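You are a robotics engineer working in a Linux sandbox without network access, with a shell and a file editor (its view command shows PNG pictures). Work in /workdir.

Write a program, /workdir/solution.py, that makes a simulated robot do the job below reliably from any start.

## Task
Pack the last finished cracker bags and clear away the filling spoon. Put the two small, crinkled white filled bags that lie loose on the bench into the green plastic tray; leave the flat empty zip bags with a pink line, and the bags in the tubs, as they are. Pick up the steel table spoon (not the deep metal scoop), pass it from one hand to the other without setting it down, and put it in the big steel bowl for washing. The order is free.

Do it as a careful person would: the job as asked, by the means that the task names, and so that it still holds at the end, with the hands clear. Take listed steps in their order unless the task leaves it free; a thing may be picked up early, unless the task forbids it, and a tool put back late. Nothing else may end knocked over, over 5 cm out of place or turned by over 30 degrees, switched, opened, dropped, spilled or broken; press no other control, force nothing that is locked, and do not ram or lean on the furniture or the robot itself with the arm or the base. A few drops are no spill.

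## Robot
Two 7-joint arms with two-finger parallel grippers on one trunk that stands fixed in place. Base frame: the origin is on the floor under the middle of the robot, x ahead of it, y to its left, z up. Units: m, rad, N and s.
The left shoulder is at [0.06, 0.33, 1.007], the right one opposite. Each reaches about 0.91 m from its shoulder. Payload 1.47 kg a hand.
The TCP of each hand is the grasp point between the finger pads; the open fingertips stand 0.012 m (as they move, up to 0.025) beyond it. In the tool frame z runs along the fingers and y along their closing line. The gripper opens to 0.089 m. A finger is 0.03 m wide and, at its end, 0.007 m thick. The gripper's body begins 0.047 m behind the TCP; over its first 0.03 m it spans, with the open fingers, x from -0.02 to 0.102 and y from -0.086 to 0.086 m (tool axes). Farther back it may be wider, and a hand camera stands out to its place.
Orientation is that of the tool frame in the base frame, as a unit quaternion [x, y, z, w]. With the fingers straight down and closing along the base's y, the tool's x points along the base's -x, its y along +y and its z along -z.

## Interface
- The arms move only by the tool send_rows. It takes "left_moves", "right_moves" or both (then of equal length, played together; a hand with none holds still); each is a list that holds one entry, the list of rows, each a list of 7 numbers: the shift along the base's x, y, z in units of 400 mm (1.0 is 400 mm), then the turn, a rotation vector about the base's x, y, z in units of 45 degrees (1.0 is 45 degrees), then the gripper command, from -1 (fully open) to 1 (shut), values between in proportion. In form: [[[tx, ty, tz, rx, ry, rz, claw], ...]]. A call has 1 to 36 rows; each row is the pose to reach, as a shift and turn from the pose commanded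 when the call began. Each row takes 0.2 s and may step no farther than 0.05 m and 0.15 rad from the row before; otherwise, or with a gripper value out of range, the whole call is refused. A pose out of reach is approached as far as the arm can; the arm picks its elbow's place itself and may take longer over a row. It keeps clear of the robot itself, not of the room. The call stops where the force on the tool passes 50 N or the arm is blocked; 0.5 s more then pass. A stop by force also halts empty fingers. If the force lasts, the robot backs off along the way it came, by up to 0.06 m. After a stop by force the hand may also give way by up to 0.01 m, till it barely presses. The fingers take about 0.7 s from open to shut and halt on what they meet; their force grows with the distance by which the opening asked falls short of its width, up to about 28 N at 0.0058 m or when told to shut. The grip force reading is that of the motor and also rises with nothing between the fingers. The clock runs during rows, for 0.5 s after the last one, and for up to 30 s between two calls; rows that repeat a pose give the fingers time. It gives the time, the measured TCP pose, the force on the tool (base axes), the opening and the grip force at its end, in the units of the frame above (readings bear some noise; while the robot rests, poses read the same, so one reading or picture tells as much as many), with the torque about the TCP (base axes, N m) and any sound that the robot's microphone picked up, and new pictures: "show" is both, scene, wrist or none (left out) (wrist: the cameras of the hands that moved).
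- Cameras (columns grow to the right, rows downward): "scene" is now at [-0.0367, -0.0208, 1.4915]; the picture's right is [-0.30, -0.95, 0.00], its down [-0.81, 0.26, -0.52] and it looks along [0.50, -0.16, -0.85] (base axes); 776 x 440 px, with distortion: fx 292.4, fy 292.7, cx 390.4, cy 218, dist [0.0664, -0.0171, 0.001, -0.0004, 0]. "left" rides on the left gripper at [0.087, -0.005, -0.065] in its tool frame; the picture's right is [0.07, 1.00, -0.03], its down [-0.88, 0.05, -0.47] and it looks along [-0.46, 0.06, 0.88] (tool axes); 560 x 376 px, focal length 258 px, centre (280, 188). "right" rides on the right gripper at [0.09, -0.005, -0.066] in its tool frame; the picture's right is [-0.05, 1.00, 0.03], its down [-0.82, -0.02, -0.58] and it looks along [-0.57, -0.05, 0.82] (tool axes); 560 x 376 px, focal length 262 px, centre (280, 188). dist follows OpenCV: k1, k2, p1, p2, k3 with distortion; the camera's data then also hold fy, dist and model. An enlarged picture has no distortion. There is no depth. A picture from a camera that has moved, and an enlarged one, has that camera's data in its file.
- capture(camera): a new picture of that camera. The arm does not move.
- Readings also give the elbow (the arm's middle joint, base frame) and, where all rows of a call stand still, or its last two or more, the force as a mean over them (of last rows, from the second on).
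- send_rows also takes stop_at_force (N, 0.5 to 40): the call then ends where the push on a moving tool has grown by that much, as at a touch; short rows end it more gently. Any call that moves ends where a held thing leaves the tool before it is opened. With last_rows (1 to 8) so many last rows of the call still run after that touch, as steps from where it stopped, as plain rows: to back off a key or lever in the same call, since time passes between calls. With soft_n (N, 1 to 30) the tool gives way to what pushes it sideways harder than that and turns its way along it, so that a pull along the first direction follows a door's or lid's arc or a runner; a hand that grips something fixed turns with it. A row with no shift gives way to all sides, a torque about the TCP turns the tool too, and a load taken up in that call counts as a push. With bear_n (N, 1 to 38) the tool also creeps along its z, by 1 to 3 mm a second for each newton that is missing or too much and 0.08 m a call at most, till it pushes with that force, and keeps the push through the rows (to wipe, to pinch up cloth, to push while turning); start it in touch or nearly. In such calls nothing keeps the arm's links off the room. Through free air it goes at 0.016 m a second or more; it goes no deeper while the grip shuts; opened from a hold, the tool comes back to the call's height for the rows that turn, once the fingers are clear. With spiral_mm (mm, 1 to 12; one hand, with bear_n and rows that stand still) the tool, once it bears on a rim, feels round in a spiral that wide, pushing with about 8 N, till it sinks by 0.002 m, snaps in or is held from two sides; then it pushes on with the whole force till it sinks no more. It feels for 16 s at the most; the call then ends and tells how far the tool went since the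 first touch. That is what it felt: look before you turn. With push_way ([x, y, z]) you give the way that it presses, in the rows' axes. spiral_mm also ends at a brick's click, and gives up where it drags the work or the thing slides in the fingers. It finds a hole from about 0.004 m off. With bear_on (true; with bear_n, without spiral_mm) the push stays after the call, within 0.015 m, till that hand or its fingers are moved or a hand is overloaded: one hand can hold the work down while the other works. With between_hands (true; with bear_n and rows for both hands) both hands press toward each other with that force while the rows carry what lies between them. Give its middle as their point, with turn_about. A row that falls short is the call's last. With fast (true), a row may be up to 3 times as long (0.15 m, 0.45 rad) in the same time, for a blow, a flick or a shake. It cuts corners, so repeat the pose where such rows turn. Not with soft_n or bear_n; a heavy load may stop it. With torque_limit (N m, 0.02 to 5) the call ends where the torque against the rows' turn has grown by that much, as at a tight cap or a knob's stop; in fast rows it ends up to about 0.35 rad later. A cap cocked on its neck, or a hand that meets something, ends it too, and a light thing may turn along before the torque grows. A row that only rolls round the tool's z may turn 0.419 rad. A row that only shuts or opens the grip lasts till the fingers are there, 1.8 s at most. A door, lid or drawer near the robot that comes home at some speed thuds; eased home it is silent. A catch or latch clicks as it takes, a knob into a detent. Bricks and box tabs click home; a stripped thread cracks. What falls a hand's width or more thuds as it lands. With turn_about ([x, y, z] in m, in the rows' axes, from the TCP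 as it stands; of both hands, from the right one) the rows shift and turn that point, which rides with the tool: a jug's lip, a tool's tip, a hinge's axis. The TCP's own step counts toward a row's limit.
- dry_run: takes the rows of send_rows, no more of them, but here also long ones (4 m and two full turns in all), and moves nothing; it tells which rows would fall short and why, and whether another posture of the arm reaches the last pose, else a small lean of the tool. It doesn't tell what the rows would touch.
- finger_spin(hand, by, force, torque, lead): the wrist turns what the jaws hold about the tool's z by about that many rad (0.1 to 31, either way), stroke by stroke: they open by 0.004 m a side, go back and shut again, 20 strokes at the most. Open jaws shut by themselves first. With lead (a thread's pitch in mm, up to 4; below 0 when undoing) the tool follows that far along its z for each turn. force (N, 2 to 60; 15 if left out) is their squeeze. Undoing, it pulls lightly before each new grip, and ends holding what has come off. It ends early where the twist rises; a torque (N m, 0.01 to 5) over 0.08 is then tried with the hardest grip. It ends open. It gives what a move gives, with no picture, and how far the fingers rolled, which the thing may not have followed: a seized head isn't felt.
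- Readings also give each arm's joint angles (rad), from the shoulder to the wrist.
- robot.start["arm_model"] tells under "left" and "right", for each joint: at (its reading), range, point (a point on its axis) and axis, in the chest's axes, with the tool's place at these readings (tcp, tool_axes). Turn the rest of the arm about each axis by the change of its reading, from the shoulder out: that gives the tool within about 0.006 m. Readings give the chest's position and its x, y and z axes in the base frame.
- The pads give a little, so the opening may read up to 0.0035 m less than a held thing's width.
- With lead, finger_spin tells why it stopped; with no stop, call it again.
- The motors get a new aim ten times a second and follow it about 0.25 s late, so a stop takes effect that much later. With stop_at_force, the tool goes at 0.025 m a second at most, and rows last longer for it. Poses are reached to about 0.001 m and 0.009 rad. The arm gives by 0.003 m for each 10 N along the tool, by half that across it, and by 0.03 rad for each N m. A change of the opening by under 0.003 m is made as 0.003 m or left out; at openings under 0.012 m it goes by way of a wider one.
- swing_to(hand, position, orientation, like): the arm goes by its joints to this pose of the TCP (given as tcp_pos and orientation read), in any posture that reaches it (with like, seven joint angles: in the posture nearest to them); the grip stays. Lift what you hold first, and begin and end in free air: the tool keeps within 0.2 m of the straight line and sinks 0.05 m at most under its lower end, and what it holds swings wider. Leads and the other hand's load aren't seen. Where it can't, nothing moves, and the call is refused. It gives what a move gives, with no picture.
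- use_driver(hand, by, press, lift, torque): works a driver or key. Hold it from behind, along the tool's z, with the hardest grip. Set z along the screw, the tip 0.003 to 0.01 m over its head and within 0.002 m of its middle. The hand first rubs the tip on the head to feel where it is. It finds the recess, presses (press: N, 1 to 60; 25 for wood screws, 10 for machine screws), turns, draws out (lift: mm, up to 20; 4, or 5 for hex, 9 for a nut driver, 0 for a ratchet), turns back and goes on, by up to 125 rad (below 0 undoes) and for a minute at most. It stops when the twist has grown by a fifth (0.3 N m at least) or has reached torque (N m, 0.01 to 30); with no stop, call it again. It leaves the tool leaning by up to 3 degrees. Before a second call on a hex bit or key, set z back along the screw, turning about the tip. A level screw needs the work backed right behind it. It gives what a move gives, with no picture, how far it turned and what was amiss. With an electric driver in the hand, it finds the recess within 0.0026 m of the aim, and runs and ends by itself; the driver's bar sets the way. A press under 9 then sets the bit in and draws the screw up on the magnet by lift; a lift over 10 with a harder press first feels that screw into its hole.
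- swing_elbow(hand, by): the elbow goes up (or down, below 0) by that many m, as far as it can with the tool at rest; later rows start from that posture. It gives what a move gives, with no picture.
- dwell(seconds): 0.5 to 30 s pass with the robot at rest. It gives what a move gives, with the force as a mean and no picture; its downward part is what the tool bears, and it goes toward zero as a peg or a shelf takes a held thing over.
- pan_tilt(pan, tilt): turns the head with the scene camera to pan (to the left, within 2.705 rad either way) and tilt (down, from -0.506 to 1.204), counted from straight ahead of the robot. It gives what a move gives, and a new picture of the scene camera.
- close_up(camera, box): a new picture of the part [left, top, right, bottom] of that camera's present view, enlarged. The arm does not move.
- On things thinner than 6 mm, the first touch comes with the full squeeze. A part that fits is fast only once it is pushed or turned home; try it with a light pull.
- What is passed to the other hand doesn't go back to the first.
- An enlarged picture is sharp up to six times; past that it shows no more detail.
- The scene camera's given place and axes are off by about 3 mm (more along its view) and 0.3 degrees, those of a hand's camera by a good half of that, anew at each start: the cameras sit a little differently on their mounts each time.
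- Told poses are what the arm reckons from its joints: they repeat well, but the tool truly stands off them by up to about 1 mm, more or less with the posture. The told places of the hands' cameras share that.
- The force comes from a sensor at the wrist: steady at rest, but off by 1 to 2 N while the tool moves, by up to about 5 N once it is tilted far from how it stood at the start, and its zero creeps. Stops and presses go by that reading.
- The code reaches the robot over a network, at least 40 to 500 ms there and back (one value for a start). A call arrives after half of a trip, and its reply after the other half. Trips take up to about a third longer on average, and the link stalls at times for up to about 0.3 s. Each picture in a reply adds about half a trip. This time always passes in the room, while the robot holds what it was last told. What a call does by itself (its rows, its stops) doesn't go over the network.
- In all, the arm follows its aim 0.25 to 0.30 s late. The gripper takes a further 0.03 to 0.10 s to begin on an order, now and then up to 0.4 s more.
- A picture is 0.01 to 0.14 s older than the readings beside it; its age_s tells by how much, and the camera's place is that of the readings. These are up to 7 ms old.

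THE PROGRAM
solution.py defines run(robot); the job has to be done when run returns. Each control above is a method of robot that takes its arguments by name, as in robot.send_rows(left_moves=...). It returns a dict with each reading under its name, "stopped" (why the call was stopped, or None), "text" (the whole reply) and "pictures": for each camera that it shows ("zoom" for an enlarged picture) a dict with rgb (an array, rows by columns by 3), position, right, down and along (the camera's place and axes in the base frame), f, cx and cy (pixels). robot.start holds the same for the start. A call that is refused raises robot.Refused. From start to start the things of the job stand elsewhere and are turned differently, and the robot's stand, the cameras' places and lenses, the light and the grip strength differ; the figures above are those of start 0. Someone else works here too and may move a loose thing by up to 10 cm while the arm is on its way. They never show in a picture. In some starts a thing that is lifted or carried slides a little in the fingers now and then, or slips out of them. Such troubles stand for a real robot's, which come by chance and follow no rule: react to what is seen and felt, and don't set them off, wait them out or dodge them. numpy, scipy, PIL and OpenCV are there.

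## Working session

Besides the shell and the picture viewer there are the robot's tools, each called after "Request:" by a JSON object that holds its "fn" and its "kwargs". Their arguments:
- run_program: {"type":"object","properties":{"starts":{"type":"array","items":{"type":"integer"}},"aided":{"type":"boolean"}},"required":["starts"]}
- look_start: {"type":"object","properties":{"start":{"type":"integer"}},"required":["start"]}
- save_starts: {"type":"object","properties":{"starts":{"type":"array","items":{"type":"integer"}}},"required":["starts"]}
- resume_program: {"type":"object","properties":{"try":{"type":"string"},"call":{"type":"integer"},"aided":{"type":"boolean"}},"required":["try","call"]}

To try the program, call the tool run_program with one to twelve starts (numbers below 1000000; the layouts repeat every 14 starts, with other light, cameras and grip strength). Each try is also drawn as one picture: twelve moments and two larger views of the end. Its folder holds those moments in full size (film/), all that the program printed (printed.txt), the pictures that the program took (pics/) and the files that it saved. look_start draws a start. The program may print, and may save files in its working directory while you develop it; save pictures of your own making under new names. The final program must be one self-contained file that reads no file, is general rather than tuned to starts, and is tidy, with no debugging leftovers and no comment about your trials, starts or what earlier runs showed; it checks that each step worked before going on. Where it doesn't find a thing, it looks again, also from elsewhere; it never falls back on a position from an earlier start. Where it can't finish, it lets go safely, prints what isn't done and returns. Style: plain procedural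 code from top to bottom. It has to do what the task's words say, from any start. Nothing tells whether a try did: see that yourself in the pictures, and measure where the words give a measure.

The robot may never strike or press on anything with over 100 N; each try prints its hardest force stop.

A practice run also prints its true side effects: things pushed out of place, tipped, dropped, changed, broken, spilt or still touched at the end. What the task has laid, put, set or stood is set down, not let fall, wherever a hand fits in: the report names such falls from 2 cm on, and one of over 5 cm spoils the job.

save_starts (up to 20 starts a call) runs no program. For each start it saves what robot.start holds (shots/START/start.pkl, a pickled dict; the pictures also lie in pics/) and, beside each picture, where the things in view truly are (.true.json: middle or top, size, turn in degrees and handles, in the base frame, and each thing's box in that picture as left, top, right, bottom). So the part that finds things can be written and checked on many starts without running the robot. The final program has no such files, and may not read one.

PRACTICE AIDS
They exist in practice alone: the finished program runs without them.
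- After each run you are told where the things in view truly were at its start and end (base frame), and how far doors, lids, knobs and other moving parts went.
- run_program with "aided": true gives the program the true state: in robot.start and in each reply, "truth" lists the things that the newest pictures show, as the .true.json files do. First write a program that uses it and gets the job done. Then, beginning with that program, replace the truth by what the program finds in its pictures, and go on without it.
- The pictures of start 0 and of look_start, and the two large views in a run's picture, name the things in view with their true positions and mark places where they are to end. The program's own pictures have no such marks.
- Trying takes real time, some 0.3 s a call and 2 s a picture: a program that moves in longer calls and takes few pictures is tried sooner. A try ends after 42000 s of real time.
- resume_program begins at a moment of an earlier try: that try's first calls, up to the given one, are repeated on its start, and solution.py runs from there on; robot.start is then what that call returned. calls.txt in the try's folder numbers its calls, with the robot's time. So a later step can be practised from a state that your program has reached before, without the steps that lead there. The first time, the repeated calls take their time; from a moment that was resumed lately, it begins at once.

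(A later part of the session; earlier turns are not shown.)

```bash
cd /workdir/dev && cat p1_head.py p2_arm.py
```

```text
"""Pack the two loose cracker bags into the tray, hand the spoon over and lay it in the steel bowl.

Things are found by matching their outlines in pictures flattened onto level planes. Moves are
chosen on a model of the arms (a chain of balls) that is kept clear of the tubs, bowl and tray.
Every grasp is aimed from a fresh close look, gets its height by touch and is checked afterwards.
"""
import contextlib
import itertools

import cv2
import numpy as np
from scipy.spatial.transform import Rotation

HANDS = ("left", "right")
OTHER = {"left": "right", "right": "left"}
UP = np.array([0.0, 0.0, 1.0])
FULL_OPENING = 0.089
NO_LOAD = np.zeros((0, 4))

# Nominal shapes of the things (m); heights count from the bench top.
BENCH_GUESS = 0.72
BAG_LENGTH, BAG_WIDTH, BAG_SEAM = 0.092, 0.062, 0.010
TRAY_LENGTH, TRAY_WIDTH, TRAY_RIM, TRAY_FLOOR = 0.340, 0.241, 0.045, 0.004
TUB_RADIUS, TUB_FOOT, TUB_RIM = 0.133, 0.110, 0.245
BOWL_RADIUS, BOWL_RIM = 0.130, 0.122
BOWL_WALL = np.array([(0.0, 0.004), (0.044, 0.004), (0.065, 0.017), (0.090, 0.042),  # radius, height
                      (0.105, 0.070), (0.123, 0.122)])
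SPOON = np.array([(-0.094, 0.003, 0.003), (-0.088, 0.006, 0.003), (-0.070, 0.006, 0.003),  # along, half
                  (-0.040, 0.005, 0.006), (0.000, 0.004, 0.012), (0.030, 0.003, 0.016),  # width, height
                  (0.038, 0.008, 0.015), (0.045, 0.015, 0.014), (0.055, 0.019, 0.014),
                  (0.064, 0.019, 0.014), (0.075, 0.017, 0.014), (0.087, 0.011, 0.014),
                  (0.094, 0.003, 0.014)])

# Finger openings and grip places (m); the places count along the spoon, from its middle toward its head.
BAG_OPENING, BAG_GRIP, BAG_RELEASE = 0.084, 0.040, 0.070
SPOON_OPENING, HANDLE_OPENING, SPOON_RELEASE = 0.040, 0.045, 0.030
HEAD, NECK, HANDLE, HANDLE_DEPTH = 0.064, 0.008, -0.052, 0.004
STAND_OFF = 0.07
RIM_OPENING, RIM_GRIP, RIM_LEAN = 0.050, (0.112, 0.096), np.radians(26)


class Failed(Exception):
    """A step did not work; the message says which."""


class Missing(Failed):
    """A thing can't be found from anywhere."""


# ---------------------------------------------------------------- geometry

def level(azimuth):
    """Level unit vectors that point toward the given azimuths."""
    azimuth = np.asarray(azimuth, float)
    return np.stack([np.cos(azimuth), np.sin(azimuth), np.zeros_like(azimuth)], -1)


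def spin(yaw, pitch=0.0, roll=0.0):
    """Rotation matrices from turns about z, then the new y, then the new x."""
    return Rotation.from_euler("ZYX", np.stack(np.broadcast_arrays(yaw, pitch, roll), -1)).as_matrix()


def hand_down(azimuth, lean=0.0):
    """Tool orientations with the fingers down and the camera toward the azimuth; a lean raises the camera."""
    return spin(azimuth, -np.asarray(lean), np.pi)


def every(*choices):
    """All combinations of the choices, one array for each."""
    return np.array(list(itertools.product(*choices)), float).T


def apart(a, b):
    """Level distance between points."""
    return np.linalg.norm(np.asarray(a)[..., :2] - np.asarray(b)[..., :2], axis=-1)


def at_height(places, height):
    """The points at a height over or under some places."""
    return np.insert(np.asarray(places, float)[..., :2], 2, height, axis=-1)


def angle_between(a, b):
    return Rotation.from_matrix(a @ np.swapaxes(b, -1, -2)).magnitude()


def blend(start, goal, shares, long_way=False):
    """Orientations between two: a roll about the tool's z (either way round) and the shortest swing of it."""
    change = Rotation.from_matrix(start.T @ goal)
    roll = 2 * np.arctan2(*change.as_quat(canonical=True)[2:])
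    swing = (change * Rotation.from_rotvec(-roll * UP)).as_rotvec()
    if long_way:
        roll -= np.copysign(2 * np.pi, roll)
    return start @ Rotation.from_rotvec(shares[:, None] * swing).as_matrix() @ spin(shares * roll)
# ---------------------------------------------------------------- model of the arms

def read_arm(start, hand):
    model, chest = start["arm_model"][hand], np.array(start["chest position"])
    axes = np.array(model["axis"])
    return {"at": np.array(model["at"]), "range": np.array(model["range"]),
            "points": np.array(model["point"]) + chest, "axes": axes / np.linalg.norm(axes, axis=1)[:, None],
            "tcp": np.array(model["tcp"]) + chest, "shoulder": np.array(model["point"][1]) + chest,
            "tool": Rotation.from_matrix(np.array(model["tool_axes"]).T).as_matrix()}


def forward(arm, joints):
    """Tool positions, tool orientations, joint points and joint axes for rows of joint angles."""
    turn, shift = np.tile(np.eye(3), (len(joints), 1, 1)), np.zeros((len(joints), 3))
    points, axes = [], []
    for point, axis, angle in zip(arm["points"], arm["axes"], (joints - arm["at"]).T[..., None, None]):
        points.append(turn @ point + shift)
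        axes.append(turn @ axis)
        cross = np.cross(np.eye(3), axis)
        turn = turn @ (np.eye(3) + np.sin(angle) * cross + (1 - np.cos(angle)) * (cross @ cross))
        shift = points[-1] - turn @ point
    return turn @ arm["tcp"] + shift, turn @ arm["tool"], np.stack(points, 1), np.stack(axes, 1)


def solve(arm, joints, positions, turns, rounds):
    """Joint angles near the given ones for tool poses, and which of the poses they reach."""
    for _ in range(rounds):
        tcp, tool, points, axes = forward(arm, joints)
        miss = np.hstack([positions - tcp, 0.25 * Rotation.from_matrix(turns @ tool.transpose(0, 2, 1)).as_rotvec()])
        jacobian = np.concatenate([np.cross(axes, tcp[:, None] - points), 0.25 * axes], 2)
        normal = jacobian.transpose(0, 2, 1) @ jacobian + 1e-4 * np.eye(6)
        step = (jacobian @ np.linalg.solve(normal, miss[..., None]))[..., 0]
        joints = joints + step / np.maximum(1, np.abs(step).max(1, keepdims=True) / 0.4)
    stretch = np.linalg.norm(points[:, 5] - points[:, 1], axis=1)
    return joints, (np.linalg.norm(miss, axis=1) < 0.004) & (stretch < 0.642)


def joint_room(arm, joints):
    """How far (rad) the tightest joint is from its limit."""
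    return np.minimum(joints - arm["range"][:, 0], arm["range"][:, 1] - joints).min(-1)


def posture(arm, positions, turns):
    """Elbow-up joint angles for tool poses, and which of the poses the arm can take."""
    out = positions - 0.2 * turns[:, :, 2] - arm["shoulder"]
    joints = np.tile([0.0, 0.1, 0.0, 1.9, 0.0, 1.1, 0.0], (len(positions), 1))
    joints[:, 0] = np.arctan2(out[:, 1], out[:, 0]) * arm["axes"][0, 2]
    _, tool, _, axes = forward(arm, joints)
    change = Rotation.from_matrix(turns @ tool.transpose(0, 2, 1)).as_quat(canonical=True)
    joints[:, 6] = 2 * np.arctan2((change[:, :3] * axes[:, 6]).sum(1), change[:, 3])
    joints, reached = solve(arm, joints, positions, turns, 16)
    joints[:, 6] = (joints[:, 6] + np.pi) % (2 * np.pi) - np.pi
    return joints, reached & (joint_room(arm, joints) > 0.1)


def fingertip(opening):
    """How far the fingertips stand beyond the TCP."""
    return float(np.interp(opening, [0.0, 0.03, 0.045, 0.06, 0.075, 0.089],
                           [0.0245, 0.025, 0.0238, 0.0212, 0.0175, 0.0125]))


def hand_balls(opening):
    """Rows of x, y, z, radius in the tool frame; the first eight are the fingers' ends."""
    tip, y = fingertip(opening), opening / 2
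    half = [(-0.008, y + 0.003, tip - 0.008, 0.008), (0.008, y + 0.003, tip - 0.008, 0.008),
            (-0.006, y + 0.006, tip - 0.024, 0.010), (0.006, y + 0.006, tip - 0.024, 0.010),
            (0, y + 0.010, tip - 0.043, 0.017), (0, y + 0.022, tip - 0.060, 0.018),
            (0, 0.044, -0.074, 0.022), (0, 0.028, -0.095, 0.032), (0, 0.018, -0.125, 0.040)]
    pairs = [(x, side * y, z, radius) for x, y, z, radius in half for side in (-1, 1)]
    body = [(0, 0, -0.065, 0.022), (0, 0, -0.16, 0.043), (0, 0, -0.20, 0.045)]
    camera = [(0.090, 0, -0.070, 0.022), (0.068, 0, -0.095, 0.012), (0.048, 0, -0.115, 0.012)]
    return np.array(pairs + body + camera)


def arm_balls(arm, joints, tool_balls):
    """Centres and radii of the balls on the tool, followed by those of the wrist, the arm and its foot."""
    tcp, tool, points, _ = forward(arm, joints)
    centres, radii = [tcp[:, None] + tool_balls[:, :3] @ tool.transpose(0, 2, 1)], [tool_balls[:, 3]]
    chain = [points[:, 6] - 0.09 * tool[:, :, 2], points[:, 5], points[:, 3], points[:, 1], points[:, 1] - 0.3 * UP]
    for a, b, count, radius in zip(chain, chain[1:], (2, 6, 4, 3), (0.055, 0.065, 0.105, 0.085)):
        centres.append(a[:, None] + (b - a)[:, None] * (np.arange(count) / count)[:, None])
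        radii.append(np.full(count, radius))
    return np.concatenate(centres, 1), np.concatenate(radii)


def balls_now(job, hand):
    tool_balls = np.vstack([hand_balls(opening_of(job, hand)), job["load"][hand]])
    centres, radii = arm_balls(job["arms"][hand], joints_of(job, hand)[None], tool_balls)
    return centres[0], radii


def gap_to_vessel(centres, place, wall, hollow=False):
    """Distance from points to a round vessel that stands at a place; wall holds rows of radius and height."""
    radius, height = apart(centres, place), centres[..., 2] - place[2]
    gap = np.full(radius.shape, np.inf)
    edge = np.vstack([wall, wall[-1] * [1 if hollow else 0, 1] + 1e-6])
    for (r0, h0), (r1, h1) in zip(edge, edge[1:]):
        dr, dh = r1 - r0, h1 - h0
        share = np.clip(((radius - r0) * dr + (height - h0) * dh) / (dr * dr + dh * dh), 0, 1)
        gap = np.minimum(gap, np.hypot(radius - r0 - share * dr, height - h0 - share * dh))
    inside = (height < wall[-1, 1]) & (radius < np.interp(height, wall[:, 1], wall[:, 0]))
    return np.where(inside & (not hollow), -gap, gap)


def in_tray_frame(tray, points):
    return (np.asarray(points) - tray["place"]) @ spin(tray["yaw"])


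def gap_to_tray(centres, tray):
    """Distance from points to the tray's walls."""
    local = in_tray_frame(tray, centres)
    outside = np.abs(local[..., :2]) - (tray["size"] / 2 - 0.008)
    level_gap = np.linalg.norm(np.maximum(outside, 0), axis=-1) - np.minimum(outside.max(-1), 0)
    return np.hypot(level_gap, np.maximum(local[..., 2] - TRAY_RIM, 0)) - 0.004


def clearance(job, hand, joints, opening=None, other=None, into_bowl=False):
    """The least gap between the arm, with its load, and the room or the other arm, for rows of joint angles."""
    arm, load = job["arms"][hand], job["load"][hand]
    own = hand_balls(opening_of(job, hand) if opening is None else opening)
    centres, radii = arm_balls(arm, joints, np.vstack([own, load]))
    centres, radii = centres[:, :-3], radii[:-3]
    index = np.arange(len(radii))
    is_load = (index >= len(own)) & (index < len(own) + len(load))
    up_to_wrist = index < len(own) + len(load) + 3
    gaps = [np.where((index < 8) | is_load, np.inf, centres[..., 2] - job["bench"]),
            np.where(up_to_wrist, apart(centres, arm["shoulder"]) - 0.1, np.inf)]
    for tub in job["tubs"]:
        wall = np.array([(TUB_FOOT, 0.0), (tub["radius"], tub["rim"] - 0.02), (tub["radius"], tub["rim"] + 0.04)])
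        gaps.append(gap_to_vessel(centres, tub["place"], wall) - 0.01)
    if job["bowl"] and job["bowl"]["held by"] != hand:
        gap = gap_to_vessel(centres, job["bowl"]["place"], BOWL_WALL, into_bowl) - (0 if into_bowl else 0.012)
        gaps.append(np.where(is_load & into_bowl, np.inf, gap))
    if job["tray"]:
        gaps.append(gap_to_tray(centres, job["tray"]))
    other_centres, other_radii = other or balls_now(job, OTHER[hand])
    other_centres = np.broadcast_to(other_centres, (len(centres), len(other_radii), 3))
    squares = ((centres ** 2).sum(2)[..., None] + (other_centres ** 2).sum(2)[:, None]
               - 2 * centres @ other_centres.transpose(0, 2, 1))
    gaps.append((np.sqrt(np.abs(squares)) - other_radii).min(2))
    return (np.min(gaps, 0) - radii).min(1)


def strain(job, hand, positions, turns, other=None, **options):
    """A cost for tool poses that grows near obstacles and joint limits; infinite where they can't be taken.

    When the same trouble keeps coming back, the costs are scattered so that other poses get their turn.
    """
    arm = job["arms"][hand]
    joints, reached = posture(arm, positions, turns)
    gap = np.full(len(joints), -1.0)
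    if other and other[0].ndim == 3:
        other = other[0][reached], other[1]
    if reached.any():
        gap[reached] = clearance(job, hand, joints[reached], other=other, **options)
    straight_wrist = np.maximum(0.5 - np.abs(joints[:, 5]), 0)
    cost = 30 * np.maximum(0.025 - gap, 0) + np.maximum(0.35 - joint_room(arm, joints), 0) + straight_wrist
    cost += 0.3 * job["repeats"] * np.random.default_rng(job["repeats"]).random(len(cost))
    return np.where(gap > 0, cost + 0.02 * np.abs(joints - joints_of(job, hand)).sum(1), np.inf)


def cheapest(cost, count):
    """Indices of the lowest finite costs."""
    return [index for index in np.argsort(cost)[:count] if np.isfinite(cost[index])]


# ---------------------------------------------------------------- moving

def command(job, name, **arguments):
    try:
        reply = getattr(job["robot"], name)(**arguments)
    except job["robot"].Refused as refusal:
        raise Failed(f"{name} was refused") from refusal
    job["now"].update(reply)
    return reply


def pose_of(job, hand):
    return np.array(job["now"][hand + "_tcp_pos"]), Rotation.from_quat(job["now"][hand + "_orientation"]).as_matrix()


def joints_of(job, hand):
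    return np.array(job["now"][hand + "_joint angles"])


def opening_of(job, hand):
    return job["now"][hand + "_width"]


def set_grip(job, hand, opening):
    job["claw"][hand] = 1 - 2 * opening / FULL_OPENING
    command(job, "send_rows", **{hand + "_moves": [[[0.0] * 6 + [job["claw"][hand]]] * 2]})


def play(job, hand, positions, turns, step, **options):
    """Send a finely sampled path as rows no longer than step; returns why it was stopped, or None."""
    effort = np.maximum(np.linalg.norm(np.diff(positions, axis=0), axis=1) / step,
                        angle_between(turns[1:], turns[:-1]) / min(0.125, 4 * step))
    effort = np.concatenate([[0], np.cumsum(effort + 1e-9)])
    marks = np.searchsorted(effort, np.linspace(0, effort[-1], int(effort[-1]) + 2)[1:])
    for first in range(0, len(marks), 36):
        chunk = marks[first:first + 36]
        position, turn = pose_of(job, hand)
        rows = np.column_stack([(positions[chunk] - position) / 0.4,
                                Rotation.from_matrix(turns[chunk] @ turn.T).as_rotvec() / (np.pi / 4),
                                np.full(len(chunk), job["claw"][hand])])
        stopped = command(job, "send_rows", **{hand + "_moves": [rows.tolist()]}, **options)["stopped"]
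        position, turn = pose_of(job, hand)
        if stopped:
            return stopped
        if np.linalg.norm(position - positions[chunk[-1]]) > 0.02 or angle_between(turn, turns[chunk[-1]]) > 0.12:
            return "the arm fell short"
    return None


def slide(job, hand, position, turn=None, step=0.025, **options):
    """Move in a straight line; returns why the move was stopped, or None."""
    start, start_turn = pose_of(job, hand)
    shares = np.linspace(0, 1, 200)
    turns = blend(start_turn, start_turn if turn is None else turn, shares)
    return play(job, hand, start + shares[:, None] * (position - start), turns, step, **options)


def move_straight(job, hand, position, turn=None, step=0.025):
    stopped = slide(job, hand, position, turn, step)
    if stopped:
        raise Failed(f"the {hand} hand's move ended early ({stopped})")


def touch(job, hand, way, distance, force):
    """Go slowly along a direction until the tool meets something; returns whether it did."""
    goal = pose_of(job, hand)[0] + distance * way
    return slide(job, hand, goal, step=0.003, stop_at_force=force) is not None


def route_samples(corners, start_turn, goal_turn, long_way, count):
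    """Poses along a route of five corners; the tool turns between the second and the fourth."""
    along, knots = np.linspace(0, 1, count), [0, 0.15, 0.5, 0.85, 1]
    positions = np.stack([np.interp(along, knots, values) for values in corners.T], 1)
    return positions, blend(start_turn, goal_turn, np.interp(along, knots, [0, 0, 0.5, 1, 1]), long_way)


def plan_route(job, hand, goal, goal_turn, heights=(0.0, 0.2, 0.3, 0.39)):
    """The shortest clear way to a tool pose as (positions, orientations, last joint angles), or None."""
    arm, (start, start_turn) = job["arms"][hand], pose_of(job, hand)

    def raised(point, height):
        if point[2] >= height:
            return point
        pull = max(0.0, 1 - 0.62 / apart(point, arm["shoulder"]))
        return np.append(point[:2] + pull * (arm["shoulder"] - point)[:2], height)

    sides = [np.zeros(3)] + [size * way for size in (0.07, 0.16) for way in level(np.arange(6) * np.pi / 3)]
    routes = []
    for height, side, long_way in itertools.product(heights, sides, (False, True)):
        a, b = raised(start, job["bench"] + height), raised(goal, job["bench"] + height)
        corners = np.array([start, a, (a + b) / 2 + side, b, goal])
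        routes.append((corners, start_turn, goal_turn, long_way))
    best = (np.inf, None, None)
    for group in (routes[:2], routes[2:]):
        positions, turns = map(np.array, zip(*[route_samples(*route, 41) for route in group]))
        joints, clear, trail = np.tile(joints_of(job, hand), (len(group), 1)), np.ones(len(group), bool), []
        least_room = min(0.06, joint_room(arm, joints[0]) - 0.01)
        for index in range(41):
            joints, reached = solve(arm, joints, positions[:, index], turns[:, index], 3)
            clear &= (reached | (index < 8)) & (joint_room(arm, joints) > least_room)
            trail.append(joints)
        trail = np.stack(trail, 1)
        for index in np.flatnonzero(clear):
            gaps = clearance(job, hand, trail[index])
            wanted = np.minimum(0.03, np.interp(np.arange(41), [0, 8, 32, 40], [gaps[0], 0.03, 0.03, gaps[-1]]))
            cost = (np.linalg.norm(np.diff(positions[index], axis=0), axis=1).sum() + 30 * (wanted - gaps).max()
                    + 0.03 * np.abs(np.diff(trail[index], axis=0)).sum())
            if gaps.min() > min(0.0, gaps[0] - 0.003) and cost < best[0]:
                best = (cost, group[index], trail[index, -1], (wanted - gaps).max())
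        if best[1] and best[3] < 0.002:
            break
    return best[1] and (*route_samples(*best[1], 800), best[2])


def follow(job, hand, route, step=0.035):
    stopped = play(job, hand, route[0], route[1], step)
    if stopped:
        raise Failed(f"the {hand} hand's move ended early ({stopped})")


def untwist(job, hand):
    """Bring an arm whose elbow has drifted sideways back to its elbow-up posture, if the way there is clear."""
    arm, joints, (position, turn) = job["arms"][hand], joints_of(job, hand), pose_of(job, hand)
    (upright,), (reached,) = posture(arm, position[None], turn[None])
    way = np.linspace(joints, upright, 12)
    stray = np.linalg.norm(forward(arm, way)[0] - position, axis=1).max()
    safe = stray < min(0.06, (position[2] - job["bench"] - 0.07) / 2) and clearance(job, hand, way).min() > 0.005
    if reached and safe and abs(joints[2] - upright[2]) > 0.5:
        with contextlib.suppress(Failed):
            command(job, "swing_to", hand=hand, position=position.tolist(),
                    orientation=Rotation.from_matrix(turn).as_quat().tolist(), like=upright.tolist())


def travel(job, hand, positions, turns, cost, purpose, step=0.035):
    """Take the hand to the cheapest of some poses to which there is a clear way; returns its index."""
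    for index in cheapest(cost, 12):
        route = plan_route(job, hand, positions[index], turns[index])
        if route:
            follow(job, hand, route, step)
            untwist(job, hand)
            return index
    raise Failed(f"the {hand} hand has no clear way {purpose}")


def park(job, hand):
    """Lift the hand out of the way, to its own side."""
    shoulder = job["arms"][hand]["shoulder"]
    side = np.sign(shoulder[1])
    swing, yaw = every(np.radians([35, 55, 75]), np.radians(np.arange(0, 360, 30)))
    positions = shoulder + 0.36 * level(side * swing) + 0.12 * UP
    if np.linalg.norm(positions - pose_of(job, hand)[0], axis=1).min() > 0.02:
        turns = hand_down(yaw)
        cost = strain(job, hand, positions, turns) + 0.3 * swing - 0.1 * np.cos(yaw - side * swing)
        travel(job, hand, positions, turns, cost, "to its resting place")


def nearest_hand(job, *places):
    return min(HANDS, key=lambda hand: max(apart(place, job["arms"][hand]["shoulder"]) for place in places))
```

```bash
cd /workdir/dev && cat p4_job.py
```

```text
# ---------------------------------------------------------------- finding things

def map_room(job, views, centre, half):
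    """Fill in the bowl, the tray and the tubs from some views, as far as they show them."""
    job["bowl"] = find_bowl(job, views, centre, half) or job["bowl"]
    if job["bowl"]:
        job["bench"] = job["bowl"]["place"][2]
    job["tray"] = find_tray(job, views, centre, half) or job["tray"]
    job["tubs"] = find_tubs(job, views, centre, half) or job["tubs"]


def overview(job, target, distance=0.45):
    """A picture from above by whichever hand gets there, or else by the head."""
    first = nearest_hand(job, target)
    for hand in (first, OTHER[first]):
        try:
            park(job, OTHER[hand])
            return look_from_above(job, hand, target, distance)
        except Failed:
            continue
    return look_with_head(job, target)


def survey(job):
    """Find the bowl, the tray and the tubs, and first leads to the loose things."""
    views = [make_view(job, picture) for picture in job["now"]["pictures"].values()]
    pan = job["now"]["head pan, tilt"][0]
    for turn in (None, 0.0, 0.7, -0.7, 1.4, -1.4):
        if turn is not None:
            target = 0.65 * level(pan + turn) + job["bench"] * UP
            views += [look_with_head(job, target), overview(job, target, 0.5)]
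        map_room(job, views, 0.45 * level(pan), 1.0)
        if job["bowl"] and job["tray"]:
            break
    else:
        raise Missing("the bowl or the tray is nowhere to be seen")
    close = [overview(job, job[name]["place"]) for name in ("tray", "bowl")]
    middle = (job["bowl"]["place"] + job["tray"]["place"]) / 2
    map_room(job, views + close, middle, 0.65)
    for name in ("bag", "spoon"):
        note_leads(job, name, [hit for view in views[:1] + close for hit in find_loose(job, name, view, middle, 0.55)])
    return True


def note_leads(job, name, hits):
    """Put the places of new hits, best first, at the head of the places to look for a thing."""
    for hit in sorted(hits, key=lambda hit: hit["score"]):
        job["leads"][name] = [hit["place"]] + [lead for lead in job["leads"][name] if apart(lead, hit["place"]) > 0.05]


def put_lead_last(job, name):
    job["leads"][name].append(job["leads"][name].pop(0))


def search(job, name):
    """A loose thing, looked for where it was last seen and then from places all round."""
    leads, hits = job["leads"][name][:3] or [job["bowl"]["place"]], []
    around = sorted(leads[0] + 0.25 * level(np.arange(6) * np.pi / 3), key=np.linalg.norm)
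    viewpoints = [(place, 0.42) for place in leads + around] + [(place, 0.3) for place in leads]
    for place, distance in viewpoints:
        hits += find_loose(job, name, overview(job, at_height(place, job["bench"]), distance), place, 0.36, 0.5)
        if any(hit["score"] > 0.72 for hit in hits):
            break
    if not hits:
        raise Missing(f"no loose {name} is to be seen")
    note_leads(job, name, hits)
    return max(hits, key=lambda hit: hit["score"])


def relocate(job, hand, name, distance, view=None):
    """Find the bowl or the tray anew, in a given view or else from above; returns the view that showed it."""
    finder = {"bowl": find_bowl, "tray": find_tray}[name]
    for extra in (0.0, 0.08, 0.2):
        view = view or look_from_above(job, hand, job[name]["place"], distance + extra)
        found = finder(job, [view], job[name]["place"], 0.36)
        if found:
            job[name] = found
            return view
        view = None
    raise Failed(f"the {name} is no longer to be seen")


# ---------------------------------------------------------------- picking up

def grasp_poses(job, hand, place, yaws, opening):
    """Tool poses that put the shut fingertips just over the bench at a place, with their costs."""
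    yaw, twist, lean = every(yaws, np.radians([0, -7, 7, -14, 14]), np.radians([0, 15, 30, 40, -15]))
    turns = hand_down(yaw + twist, lean)
    heights = job["bench"] + 0.002 + 0.015 * np.abs(np.sin(lean))
    positions = at_height(place, 0.0) + heights[:, None] * UP - fingertip(0.03) * turns[:, :, 2]
    cost = strain(job, hand, positions, turns, opening=opening) + 3 * np.abs(twist) + np.abs(lean)
    return positions, turns, cost


def aim(job, hand, name, thing, grasps):
    """Hover over a thing, looking and correcting until it lies under the fingers; returns it and the grasp."""
    for looks in range(8):
        (position, turn), (positions, turns, cost) = pose_of(job, hand), grasps(job, hand, thing)
        turned = angle_between(turns, turn)
        cost += 0.2 * (turned > 0.1) * (looks > 0)
        best = cost.argmin()
        over = looks > 0 and apart(position, positions[best]) < 0.025 and turned[best] < 0.3
        if over and np.isfinite(cost[best]) and np.linalg.norm(position - 0.06 * UP - positions[best]) < 0.006:
            return thing, positions[best], turns[best]
        travel(job, hand, positions + (0.06 if over else 0.14) * UP, turns, cost, f"to the {name}")
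        expected = thing["place"]
        hits = find_loose(job, name, look(job, hand), expected, 0.22)
        if not hits:
            put_lead_last(job, name)
            raise Failed(f"the {name} is not where it seemed to be")
        thing = max(hits, key=lambda hit: hit["score"] - 4 * apart(hit["place"], expected))
        note_leads(job, name, [thing])
    raise Failed(f"the {name} does not keep still")


def lowest_fingertip(job, hand):
    position, turn = pose_of(job, hand)
    return position[2] + fingertip(opening_of(job, hand)) * turn[2, 2] - 0.013 * abs(turn[2, 0])


def feel_bench(job, hand, position, turn):
    """Lower the open fingers astride a thing until they meet the bench, then raise them to the grasp's height."""
    above_bench, doubt = position[2] - job["bench"], job["bench doubt"]
    move_straight(job, hand, position + (0.025 + doubt) * UP, turn, step=0.012)
    if not touch(job, hand, -UP, 0.05 + 2 * doubt, 3.0):
        raise Failed("the fingers found no bench under them")
    felt = lowest_fingertip(job, hand)
    if felt > job["bench"] + doubt:
        job["bench doubt"] += 0.004
        raise Failed("a finger came down on something")
    if not job["clear spots"] or felt < job["bench"]:
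        for thing in [job["bowl"], job["tray"]] + job["tubs"]:
            job["bench"] = thing["place"][2] = felt
    job["bench doubt"] = 0.004
    job["clear spots"].append(at_height(position, felt))
    move_straight(job, hand, at_height(position, felt + above_bench), turn, step=0.005)


def thing_balls(name):
    """Rows of x, y, z, radius in a thing's own frame: x along it (toward the spoon's head), z up from where it lay."""
    if name == "bag":
        return np.column_stack(every([-0.032, 0, 0.032], [-0.014, 0.014], [0.012], [0.016]))
    along = np.linspace(-0.089, 0.083, 12)
    radius = np.clip(np.interp(along, SPOON[:, 0], SPOON[:, 1]), 0.005, 0.011)
    return np.column_stack([along, 0 * along, np.interp(along, SPOON[:, 0], SPOON[:, 2]) - radius / 3, radius])


def grip_on(job, hand, thing):
    """The tool's pose in the frame of a thing that lies on the bench between its fingers."""
    position, turn = pose_of(job, hand)
    frame = spin(np.arctan2(turn[1, 0], turn[0, 0]))
    return (position - at_height(thing["place"], job["bench"])) @ frame * [1, 0, 1], frame.T @ turn


def note_held(job, hand, name, grip):
    """Note a thing as a hand's load; grip is the tool's pose in the thing's frame."""
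    balls = thing_balls(name)
    job["held"][hand], job["grip"][hand] = name, grip
    job["load"][hand] = np.column_stack([(balls[:, :3] - grip[0]) @ grip[1], balls[:, 3]])


def still_held(job, hand):
    """Whether a hand has its load: the spoon keeps the fingers apart, a soft bag shows in the camera."""
    if job["held"][hand] == "spoon":
        return 0.001 < opening_of(job, hand) < 0.025
    return white_in_fingers(look(job, hand), *pose_of(job, hand)) > 0.35


def check_held(job, hand, moment):
    if not still_held(job, hand):
        raise Failed(f"the {job['held'][hand]} is not in the {hand} hand {moment}")


def let_go(job, hand, opening):
    set_grip(job, hand, opening)
    job["held"][hand], job["load"][hand] = None, NO_LOAD


def lift(job, hand, height):
    move_straight(job, hand, pose_of(job, hand)[0] + height * UP, step=0.012)


# ---------------------------------------------------------------- the bags

def bag_grasps(job, hand, bag):
    return grasp_poses(job, hand, bag["place"], [bag["yaw"], bag["yaw"] + np.pi], BAG_OPENING)


def pick_bag(job, hand, bag):
    """Take a bag across its width, without squeezing what is in it."""
    set_grip(job, hand, BAG_OPENING)
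    bag, position, turn = aim(job, hand, "bag", bag, bag_grasps)
    feel_bench(job, hand, position, turn)
    if white_in_fingers(look(job, hand), *pose_of(job, hand)) < 0.7:
        raise Failed("the bag is not between the fingers")
    set_grip(job, hand, BAG_GRIP)
    note_held(job, hand, "bag", grip_on(job, hand, bag))
    lift(job, hand, 0.08)
    check_held(job, hand, "after lifting")
    job["bags lifted"] += 1


def count_packed(job):
    """How many bags lie in the tray, by the area that they cover."""
    hand = job["packing hand"]
    set_grip(job, hand, FULL_OPENING)
    white = white_in_tray(job, relocate(job, hand, "tray", 0.42))
    job["packed"] = in_tray_frame(job["tray"], white)
    return min(round(len(white) * 0.004 ** 2 / (0.9 * BAG_LENGTH * BAG_WIDTH)), job["bags lifted"])


def place_bag(job, hand):
    """Set the held bag down on a free part of the tray's floor, without the fingers jogging the tray."""
    relocate(job, hand, "tray", 0.3)
    tray, packed = job["tray"], job["packed"]
    along, across, yaw, lean = every(np.linspace(-0.09, 0.09, 7), [-0.048, 0.048],
                                     np.radians(np.arange(0, 360, 15)), np.radians([0, 12, 24, 36, 48]))
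    turns = hand_down(tray["yaw"] + yaw, lean)
    local = np.column_stack([along, across, TRAY_FLOOR + 0.004 + 0.015 * np.sin(lean)])
    positions = tray["place"] + local @ spin(tray["yaw"]).T - fingertip(BAG_GRIP) * turns[:, :, 2]
    cost = strain(job, hand, positions, turns, opening=BAG_RELEASE) + 2 * lean + 3 * np.abs(along) + np.abs(np.sin(yaw))
    if len(packed):
        cost += 60 * np.maximum(0.06 - apart(local[:, None], packed).min(1), 0)
    index = travel(job, hand, positions + 0.09 * UP, turns, cost, "to the tray", step=0.025)
    move_straight(job, hand, positions[index] + 0.05 * UP, step=0.012)
    touch(job, hand, -UP, 0.05, 3.0)
    if pose_of(job, hand)[0][2] > positions[index, 2] + 0.03:
        raise Failed("the bag met something above the tray's floor")
    let_go(job, hand, BAG_RELEASE)
    lift(job, hand, 0.1)


def pack_bag(job):
    """Return whether both bags lie in the tray; if they don't, move a loose one there."""
    if job["bags lifted"] and count_packed(job) >= 2:
        return True
    bag = search(job, "bag")
    hand = job["packing hand"] = nearest_hand(job, bag["place"], job["tray"]["place"])
    park(job, OTHER[hand])
    pick_bag(job, hand, bag)
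    place_bag(job, hand)
    put_lead_last(job, "bag")
    return False


# ---------------------------------------------------------------- the spoon

def spoon_grasps(job, hand, spoon):
    return grasp_poses(job, hand, spoon["place"] + NECK * level(spoon["yaw"]), [spoon["yaw"]], SPOON_OPENING)


def look_at_neck_grip(job, hand, grip):
    """The grip on the spoon's neck as the hand's camera shows it; the expected one where the picture is unclear."""
    view = look({**job, "load": dict.fromkeys(HANDS, NO_LOAD)}, hand)
    score, seen = fit_spoon_in_fingers(view, *pose_of(job, hand))
    pinch = seen[0] + 0.012 * seen[1][:, 2]
    if score < 0.25 or score > 0.45 and abs(pinch[0] - NECK) > 0.02:
        raise Failed(f"the {hand} hand doesn't have the spoon by its neck")
    return seen if score > 0.45 else grip


def pick_spoon(job, hand, spoon):
    """Take the spoon by its neck, which leaves the handle for the other hand."""
    set_grip(job, hand, SPOON_OPENING)
    spoon, position, turn = aim(job, hand, "spoon", spoon, spoon_grasps)
    feel_bench(job, hand, position, turn)
    set_grip(job, hand, 0.0)
    note_held(job, hand, "spoon", look_at_neck_grip(job, hand, grip_on(job, hand, spoon)))
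    lift(job, hand, 0.06)
    check_held(job, hand, "after lifting")


def handle_grips(leans):
    """Tool poses on the spoon's handle, in the spoon's frame; they lean away from the head."""
    turns = hand_down(np.pi, -np.asarray(leans))
    point = np.array([HANDLE, 0, np.interp(HANDLE, SPOON[:, 0], SPOON[:, 2])])
    return point - HANDLE_DEPTH * turns[..., 2], turns


def plan_handover(job, giver):
    """Poses for passing the spoon, low over the cleared bench: both hands' poses, the taker's lean and costs."""
    taker, grip = OTHER[giver], job["grip"][giver]
    shoulders = np.array([job["arms"][hand]["shoulder"] for hand in (giver, taker)])
    places = make_grid(pose_of(job, giver)[0], 0.6, 0.04).reshape(-1, 2)
    reach = apart(places[:, None], shoulders)
    places = places[(reach.min(1) > 0.3) & (reach.max(1) < 0.8) & (places[:, 0] > 0.25)]
    detour = apart(places[:, None], np.array(job["clear spots"])).min(1)
    spot, height, yaw, pitch, lean = every(np.argsort(detour)[:40:2], [0.07, 0.13, 0.2],
                                           np.radians(np.arange(-60, 61, 20)), np.radians([-15, 0, 15]),
                                           np.radians([32, 45]))
    sag = max(0.0, np.arcsin(grip[1][2, 0]))
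    spot, pitch, lean = spot.astype(int), pitch + sag, lean + sag
    origins = np.column_stack([places[spot], job["bench"] + height])
    ways = shoulders[0] - shoulders[1]
    frames = spin(np.arctan2(ways[1], ways[0]) + yaw, pitch)
    offsets, turns = handle_grips(lean)
    giving = origins + frames @ grip[0], frames @ grip[1]
    taking = origins + (frames @ offsets[..., None])[..., 0], frames @ turns
    cost = 5 * detour[spot] + 4 * height + 0.5 * np.abs(pitch) + 1.5 * lean
    cost += strain(job, giver, *giving)
    fit = np.flatnonzero(np.isfinite(cost))
    joints, _ = posture(job["arms"][giver], giving[0][fit], giving[1][fit])
    other = arm_balls(job["arms"][giver], joints, hand_balls(0.008))
    for back in (0.0, STAND_OFF):
        positions = taking[0][fit] - back * taking[1][fit, :, 2]
        cost[fit] += strain(job, taker, positions, taking[1][fit], opening=HANDLE_OPENING, other=other)
    return giving, taking, lean, cost


def hand_over(job, giver):
    """Pass the spoon to the other hand, which takes it by the handle."""
    taker = OTHER[giver]
    set_grip(job, taker, HANDLE_OPENING)
    for _ in range(3):
        planned = job["grip"][giver]
        giving, taking, leans, cost = plan_handover(job, giver)
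        index = travel(job, giver, *giving, cost, "to the meeting place", step=0.02)
        check_held(job, giver, "at the meeting place")
        note_held(job, giver, "spoon", look_at_neck_grip(job, giver, planned))
        if angle_between(planned[1], job["grip"][giver][1]) < 0.25:
            break
    position, turn = taking[0][index], taking[1][index]
    travel(job, taker, (position - STAND_OFF * turn[:, 2])[None], turn[None], [0.0], "to the spoon")
    check_held(job, giver, "at the meeting place")
    if slide(job, taker, position, step=0.005, stop_at_force=8.0):
        raise Failed(f"the {taker} hand met something on its way to the handle")
    set_grip(job, taker, 0.0)
    if opening_of(job, taker) < 0.001:
        raise Failed(f"the {taker} hand missed the handle")
    note_held(job, taker, "spoon", handle_grips(leans[index]))
    let_go(job, giver, SPOON_OPENING)
    position, turn = pose_of(job, giver)
    move_straight(job, giver, position - STAND_OFF * turn[:, 2], step=0.012)
    check_held(job, taker, "after the other hand let go")


def lower_spoon(job, hand, goal):
    """Lower the spoon until it rests; one that has swung down in the fingers is then tipped back about its head."""
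    if not touch(job, hand, -UP, pose_of(job, hand)[0][2] - goal[2] + 0.05, 2.5):
        raise Failed("the spoon found nothing to rest on")
    position, turn = pose_of(job, hand)
    early, to_tip = position[2] - goal[2], turn @ job["load"][hand][-1, :3]
    if early > 0.015:
        length = np.linalg.norm(to_tip)
        pitches = np.linspace(np.arcsin(min(1, (early + 0.015 - to_tip[2]) / length)), np.arcsin(-to_tip[2] / length))
        arc = goal + to_tip - length * spin(np.arctan2(to_tip[1], to_tip[0]), pitches)[:, :, 0]
        if not slide(job, hand, arc[0], step=0.005, stop_at_force=4.0):
            play(job, hand, arc, np.tile(turn, (len(arc), 1, 1)), 0.005, stop_at_force=4.0)
    if pose_of(job, hand)[0][2] > goal[2] + 0.035:
        raise Failed("the spoon met something too high up to be let go")


def bowl_poses(grip):
    """Tool poses that rest the spoon's head in a bowl at the origin, with the costs of their tilt and height."""
    balls = thing_balls("spoon")
    yaw, pitch, roll, shift = every(np.radians(np.arange(0, 360, 20)), np.radians([15, 22, 29, 36, 44, 52, 60]),
                                    np.radians([0, -20, 20]), [-0.035, -0.025, -0.015, -0.005, 0.005])
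    frames = spin(yaw, pitch, roll)
    origins = shift[:, None] * level(yaw)
    centres = origins[:, None] + balls[:, :3] @ frames.transpose(0, 2, 1)
    floor = np.interp(np.linalg.norm(centres[..., :2], axis=2) + 0.7 * balls[:, 3], *BOWL_WALL.T)
    origins[:, 2] = (floor + 0.7 * balls[:, 3] - centres[..., 2]).max(1)
    return origins + frames @ grip[0], frames @ grip[1], 50 * origins[:, 2] + np.abs(roll)


def lay_in_bowl(job, hand):
    """Lower the spoon into the bowl until it rests there, and let go."""
    offsets, turns, pose_cost = bowl_poses(job["grip"][hand])
    for _ in range(5):
        place = job["bowl"]["place"]
        cost = pose_cost + sum(strain(job, hand, place + offsets + rise * UP, turns, opening=SPOON_RELEASE,
                                      into_bowl=True) for rise in (0.0, 0.06, 0.12))
        if job["bowl"]["held by"]:
            to_holder = pose_of(job, OTHER[hand])[0] - place
            cost += 100 * np.abs(offsets[:, :2] @ to_holder[:2])
        index = travel(job, hand, place + offsets + 0.17 * UP, turns, cost, "to the bowl", step=0.025)
        before = look(job, hand)
        check_held(job, hand, "over the bowl")
        in_view = job["bowl"]["held by"] or relocate(job, hand, "bowl", 0.38, before) is before
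        if in_view and apart(job["bowl"]["place"], place) < 0.015:
            break
    else:
        raise Failed("the bowl does not keep still")
    hover, goal = pose_of(job, hand)[0], job["bowl"]["place"] + offsets[index]
    try:
        move_straight(job, hand, goal + 0.09 * UP, step=0.012)
        lower_spoon(job, hand, goal)
        let_go(job, hand, SPOON_RELEASE)
    finally:
        slide(job, hand, hover, turns[index], step=0.012)
    if new_edges_in_bowl(job, before, look(job, hand)) < 0.0002:
        raise Failed("the spoon is not to be seen in the bowl")


def rim_grips(azimuths, sides):
    """Tool poses on the rim of a bowl at the origin, the fingers along its wall and the camera to one side."""
    radius, height = RIM_GRIP
    return at_height(radius * level(azimuths), height), spin(azimuths, RIM_LEAN) @ hand_down(sides * np.pi / 2)


def pick_bowl(job, hand):
    """Grip the bowl's rim on the side of the hand's shoulder."""
    set_grip(job, hand, RIM_OPENING)
    relocate(job, hand, "bowl", 0.38)
    toward = job["arms"][hand]["shoulder"] - job["bowl"]["place"]
    swings, sides = every(np.radians(np.arange(-45, 46, 15)), [-1, 1])
    offsets, turns = rim_grips(np.arctan2(toward[1], toward[0]) + swings, sides)
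    positions = job["bowl"]["place"] + offsets
    cost = strain({**job, "bowl": None}, hand, positions, turns) + 0.3 * np.abs(swings)
    index = travel(job, hand, positions - 0.08 * turns[:, :, 2], turns, cost, "to the bowl's rim")
    if touch(job, hand, turns[index, :, 2], 0.08, 4.0):
        raise Failed("a finger came down on the bowl's rim")
    set_grip(job, hand, 0.0)
    job["bowl"]["held by"] = hand


def plan_bowl_trip(job, hand):
    """A route that brings the lifted bowl into the other hand's reach, and where the bowl then is."""
    place, (position, turn) = job["bowl"]["place"], pose_of(job, hand)
    radii, azimuths = every([0.045, 0.1], np.radians(np.arange(0, 360, 30)))
    wall = place + at_height(radii[:, None] * level(azimuths), radii) - position
    loaded = {**job, "load": {**job["load"], hand: np.insert(wall @ turn, 3, 0.04, axis=1)}}
    reach, bearing, yaw = every([0.66, 0.70], np.radians(np.arange(-70, 71, 4)), np.radians(np.arange(-120, 121, 15)))
    places = at_height(job["arms"][OTHER[hand]]["shoulder"] + reach[:, None] * level(bearing), place[2])
    positions, turns = places + spin(yaw) @ (position - place), spin(yaw) @ turn
    in_the_way = reach - apart(positions, job["arms"][OTHER[hand]]["shoulder"])
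    cost = strain(loaded, hand, positions, turns) + apart(places, place) + 0.1 * np.abs(yaw) + 2 * in_the_way
    for index in cheapest(cost, 12):
        route = plan_route(loaded, hand, positions[index], turns[index], heights=[0.0])
        if route:
            return route, places[index]
    raise Failed("there is no clear way to bring the bowl to the spoon")


def bring_bowl_and_lay_in(job, holder):
    """Hold the bowl out to the hand with the spoon, which can't reach it, and put the bowl back afterwards."""
    hand = OTHER[holder]
    park(job, hand)
    pick_bowl(job, holder)
    home, (position, turn) = job["bowl"]["place"], pose_of(job, holder)
    away = min([home - tub["place"] for tub in job["tubs"]] or [position - home], key=np.linalg.norm)
    shift = at_height(0.12 * away / np.linalg.norm(away[:2]), 0.1)
    way_back = None
    try:
        lift(job, holder, 0.03)
        move_straight(job, holder, position + shift, turn, step=0.012)
        if opening_of(job, holder) < 0.0005:
            raise Failed("the bowl did not come up with the fingers")
        job["bowl"]["place"] = home + shift
        route, job["bowl"]["place"] = plan_bowl_trip(job, holder)
        way_back = route[0][::-1], route[1][::-1]
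        follow(job, holder, route, step=0.014)
        lay_in_bowl(job, hand)
    finally:
        with contextlib.suppress(Failed):
            park(job, hand)
        if way_back:
            first = np.linalg.norm(way_back[0] - pose_of(job, holder)[0], axis=1).argmin()
            follow(job, holder, [poses[first:] for poses in way_back], step=0.014)
        move_straight(job, holder, position + 0.03 * UP, turn, step=0.012)
        touch(job, holder, -UP, 0.05, 6.0)
        set_grip(job, holder, RIM_OPENING)
        move_straight(job, holder, position - 0.08 * turn[:, 2], step=0.012)
        job["bowl"] = {"place": home, "held by": None}


def clear_spoon(job):
    """Pick the spoon up, pass it on, if possible to the hand nearer the bowl, and lay it in."""
    spoon = search(job, "spoon")
    giver = OTHER[nearest_hand(job, job["bowl"]["place"])]
    if apart(spoon["place"], job["arms"][giver]["shoulder"]) > 0.75:
        giver = OTHER[giver]
    taker = OTHER[giver]
    park(job, taker)
    pick_spoon(job, giver, spoon)
    hand_over(job, giver)
    park(job, giver)
    if apart(job["bowl"]["place"], job["arms"][taker]["shoulder"]) < 0.82:
        lay_in_bowl(job, taker)
    else:
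        bring_bowl_and_lay_in(job, giver)
    return True


# ---------------------------------------------------------------- the whole job

def put_back(job, hand):
    """Set what a hand holds down on a place where something was picked up."""
    spots, (offset, turn) = np.array(job["clear spots"][::-1]), job["grip"][hand]
    spot, yaw, pitch = every(range(len(spots)), np.radians(np.arange(0, 360, 20)), np.radians([0, 12, 24, 36, 48]))
    frames = spin(yaw, pitch)
    positions, turns = spots[spot.astype(int)] + frames @ offset + 0.08 * np.sin(pitch)[:, None] * UP, frames @ turn
    cost = strain(job, hand, positions, turns) + 3 * pitch + 0.2 * spot
    index = travel(job, hand, positions + 0.09 * UP, turns, cost, "to set its load down", step=0.02)
    if job["held"][hand] == "spoon":
        lower_spoon(job, hand, positions[index])
    else:
        touch(job, hand, -UP, 0.09, 3.0)


def recover(job):
    """Back both hands off what they are close to, and leave them open and empty."""
    for hand in sorted(HANDS, key=lambda hand: bool(job["held"][hand])):
        name = job["held"][hand]
        if not name and opening_of(job, hand) < 0.025:
            set_grip(job, hand, SPOON_OPENING)
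        position, turn = pose_of(job, hand)
        if position[2] < job["bench"] + 0.09 or clearance(job, hand, joints_of(job, hand)[None])[0] < 0.01:
            slide(job, hand, position - STAND_OFF * turn[:, 2], step=0.012)
        if name:
            if still_held(job, hand):
                put_back(job, hand)
            job["leads"][name].insert(0, pose_of(job, hand)[0])
            let_go(job, hand, min(opening_of(job, hand) + 0.03, FULL_OPENING))
            lift(job, hand, 0.05)


def rest(job):
    for hand in HANDS:
        park(job, hand)
    return True


def keep_trying(job, step, attempts):
    """Repeat a step until it reports success, tidying up after each failure."""
    troubles, job["repeats"] = [], 0
    for _ in range(attempts):
        try:
            if job["troubled"]:
                recover(job)
                job["troubled"] = False
            if step(job):
                return True
        except Failed as trouble:
            print(f"Trouble: {trouble}.")
            job["troubled"], job["repeats"] = True, troubles.count(str(trouble))
            troubles.append(str(trouble))
            if isinstance(trouble, Missing):
                break
    return False


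def new_job(robot):
    start = robot.start
    job = {"robot": robot, "now": dict(start), "arms": {hand: read_arm(start, hand) for hand in HANDS},
           "head": start["pictures"]["scene"]["position"], "cameras": {}, "claw": dict.fromkeys(HANDS, -1.0),
           "held": dict.fromkeys(HANDS), "grip": {}, "load": dict.fromkeys(HANDS, NO_LOAD),
           "bench": BENCH_GUESS, "bench doubt": 0.008, "clear spots": [], "bowl": None, "tray": None, "tubs": [],
           "leads": {"bag": [], "spoon": []}, "packed": [], "bags lifted": 0, "troubled": False, "repeats": 0}
    for hand in HANDS:
        (position, turn), picture = pose_of(job, hand), start["pictures"][hand]
        job["cameras"][hand] = (picture["position"] - position) @ turn, picture["along"] @ turn
    return job


def run(robot):
    job = new_job(robot)
    if not keep_trying(job, survey, 2):
        print("Not done: neither the bags nor the spoon, since the bowl or the tray was not found.")
        return
    if not keep_trying(job, pack_bag, 12):
        print("Not done: the two bags were not both seen to be in the tray.")
    if not keep_trying(job, clear_spoon, 8):
        print("Not done: the spoon was not seen to be in the bowl.")
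    if not keep_trying(job, rest, 3):
        print("Not done: the hands are not back at rest.")
```

```bash
cd /workdir && ls runs/015_start66 | head -20; grep -n -E "^ *(105|106|107|108|110|111)\b" runs/015_start66/calls.txt | cut -c1-1500; cat dev/p9_log.py
```

```text
calls.txt
film
film.png
log.txt
pics
printed.txt
solution.py
v000_left.pkl
v000_right.pkl
v000_scene.pkl
v004_left.pkl
v006_left.pkl
v009_left.pkl
v012_left.pkl
v014_left.pkl
v018_left.pkl
v021_left.pkl
v024_left.pkl
v033_left.pkl
v035_left.pkl
105:105 309.6 s send_rows
106:106 309.8 s capture
107:107 311.2 s send_rows
108:108 315.3 s send_rows
110:110 318.1 s send_rows
111:111 319.2 s send_rows


# ======== development logging (not part of the final program)
import time as _time, traceback as _tb, sys as _sys
_N = [0]
import builtins as _bi
def print(*a):
    with open('log.txt', 'a') as _h: _bi.print(*a, file=_h)
    if not str(a[0]).startswith(' '): _bi.print(f"#{_N[0]}", *a)
def _f(x, n=3): return np.round(np.asarray(x, float), n).tolist()
_TRUTH = {}
def _truth(reply):
    for t in reply.get("truth") or []:
        if t['name'] not in ('fresh cracker bag', 'spoon', 'green tray', 'mixing bowl', 'steel mixing bowl') or t['name'] == 'steel mixing bowl' and not t.get('tilt'): continue
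        s = f"{t['name']} {t.get('centre', t.get('top'))} yaw {t.get('yaw')} tilt {t.get('tilt')}"
        if s not in _TRUTH:
            _TRUTH[s] = 1; print("        TRUTH", s)
_command = command
def command(job, name, **arguments):
    _before = dict(job['now'])
    try: reply = _command(job, name, **arguments)
    except Exception as e: print('REFUSED', name, str(e)[:300]); raise
    _N[0] += 1
    who = "<".join(fr.name for fr in _tb.extract_stack()[-2:-9:-1] if fr.name not in ('wrapped', 'play', 'slide', 'follow', 'run', '<module>', '<listcomp>', 'keep_trying'))[:60]
    hands = [h for h in HANDS if h + "_moves" in arguments]
    s = f"  #{_N[0]} t={job['now']['time']:.1f} {name} {arguments.get('camera', '')} [{who}]"
    if name == 'swing_to': h = arguments['hand']; s += f" {h} like {_f(arguments['like'], 1)} elbow {_before[h + '_elbow'][2]} -> {job['now'][h + '_elbow'][2]} tcp moved {_f(np.subtract(job['now'][h + '_tcp_pos'], _before[h + '_tcp_pos']), 4)} q {_f(_before[h + '_joint angles'], 1)} -> {_f(joints_of(job, h), 1)} dt {job['now']['time'] - _before['time']:.1f}"
    for h in hands:
        n = job['now']; s += f" {h[0].upper()} rows {len(arguments[h + '_moves'][0])} p{_f(n[h + '_tcp_pos'], 4)} w{n[h + '_width']} g{n[h + '_grasp_force']} F{n[h + '_contact_force']} q7 {n[h + '_joint angles'][6]} room {joint_room(job['arms'][h], joints_of(job, h)):.2f} gap {clearance(job, h, joints_of(job, h)[None], into_bowl=True)[0]:.3f}"
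    if reply.get("stopped"): s += " STOP " + reply["stopped"][:160]
    for k in reply:
        if 'sound' in k or 'heard' in k: s += f" {k}={reply[k]}"
    print(s); _truth(reply)
    return reply
def _wrap(name, show):
    fn = globals()[name]
    def wrapped(*a, **k):
        t0 = _time.process_time(); r = fn(*a, **k)
        print(f"      {name} ({_time.process_time() - t0:.1f}s):", show(r, a)); return r
    globals()[name] = wrapped
_hits = lambda r, a: [(_f(h['place'][:2]), round(float(np.degrees(h['yaw']))), round(h['score'], 2)) for h in r]
_thing = lambda r, a: r and {k: (_f(v) if v is not None and not isinstance(v, str) else v) for k, v in r.items()}
_wrap('find_loose', lambda r, a: (a[1], _hits(r, a))); _wrap('new_edges_in_bowl', lambda r, a: round(r, 5)); _wrap('find_bowl', _thing); _wrap('find_tray', _thing)
_wrap('find_tubs', lambda r, a: [_thing(t, a) for t in r]); _wrap('fit_spoon_in_fingers', lambda r, a: (round(r[0], 2), 'sag', round(float(np.degrees(np.arcsin(r[1][1][2, 0])))), 'pinch', _f(r[1][0] + 0.012 * r[1][1][:, 2])))
_wrap('white_in_fingers', lambda r, a: round(float(r), 2)); _wrap('lowest_fingertip', lambda r, a: round(r, 4)); _wrap('count_packed', lambda r, a: (r, len(a[0]['packed'])))
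_wrap('plan_handover', lambda r, a: (int(np.isfinite(r[-1]).sum()), round(r[-1].min(), 2)))
_wrap('fit_rim', lambda r, a: (round(r[0], 2), _f(r[1]), round(float(r[2]), 3)))
_run = run
def run(robot):
    _truth(robot.start); t0 = _time.process_time()
    try: _run(robot)
    except Exception as e: print(' ' + _tb.format_exc()); print('CRASH', repr(e)[:200])
    print("cpu", round(_time.process_time() - t0, 1))
import pickle as _pk, copy as _copy
_make_view = make_view
def make_view(job, picture):
    state = {k: _copy.deepcopy(v) for k, v in job.items() if k not in ('robot', 'now')}
    state['now'] = {k: v for k, v in job['now'].items() if k not in ('pictures', 'arm_model')}
    who = [fr.name for fr in _tb.extract_stack()[-2:-9:-1]]
    cam = 'scene' if picture['rgb'].shape[1] > 700 else min(HANDS, key=lambda h: np.linalg.norm(pose_of(job, h)[0] - picture['position']))
    _pk.dump({'job': state, 'picture': picture, 'who': who, 'cam': cam}, open(f"v{_N[0]:03d}_{cam}.pkl", 'wb'))
    return _make_view(job, picture)
```

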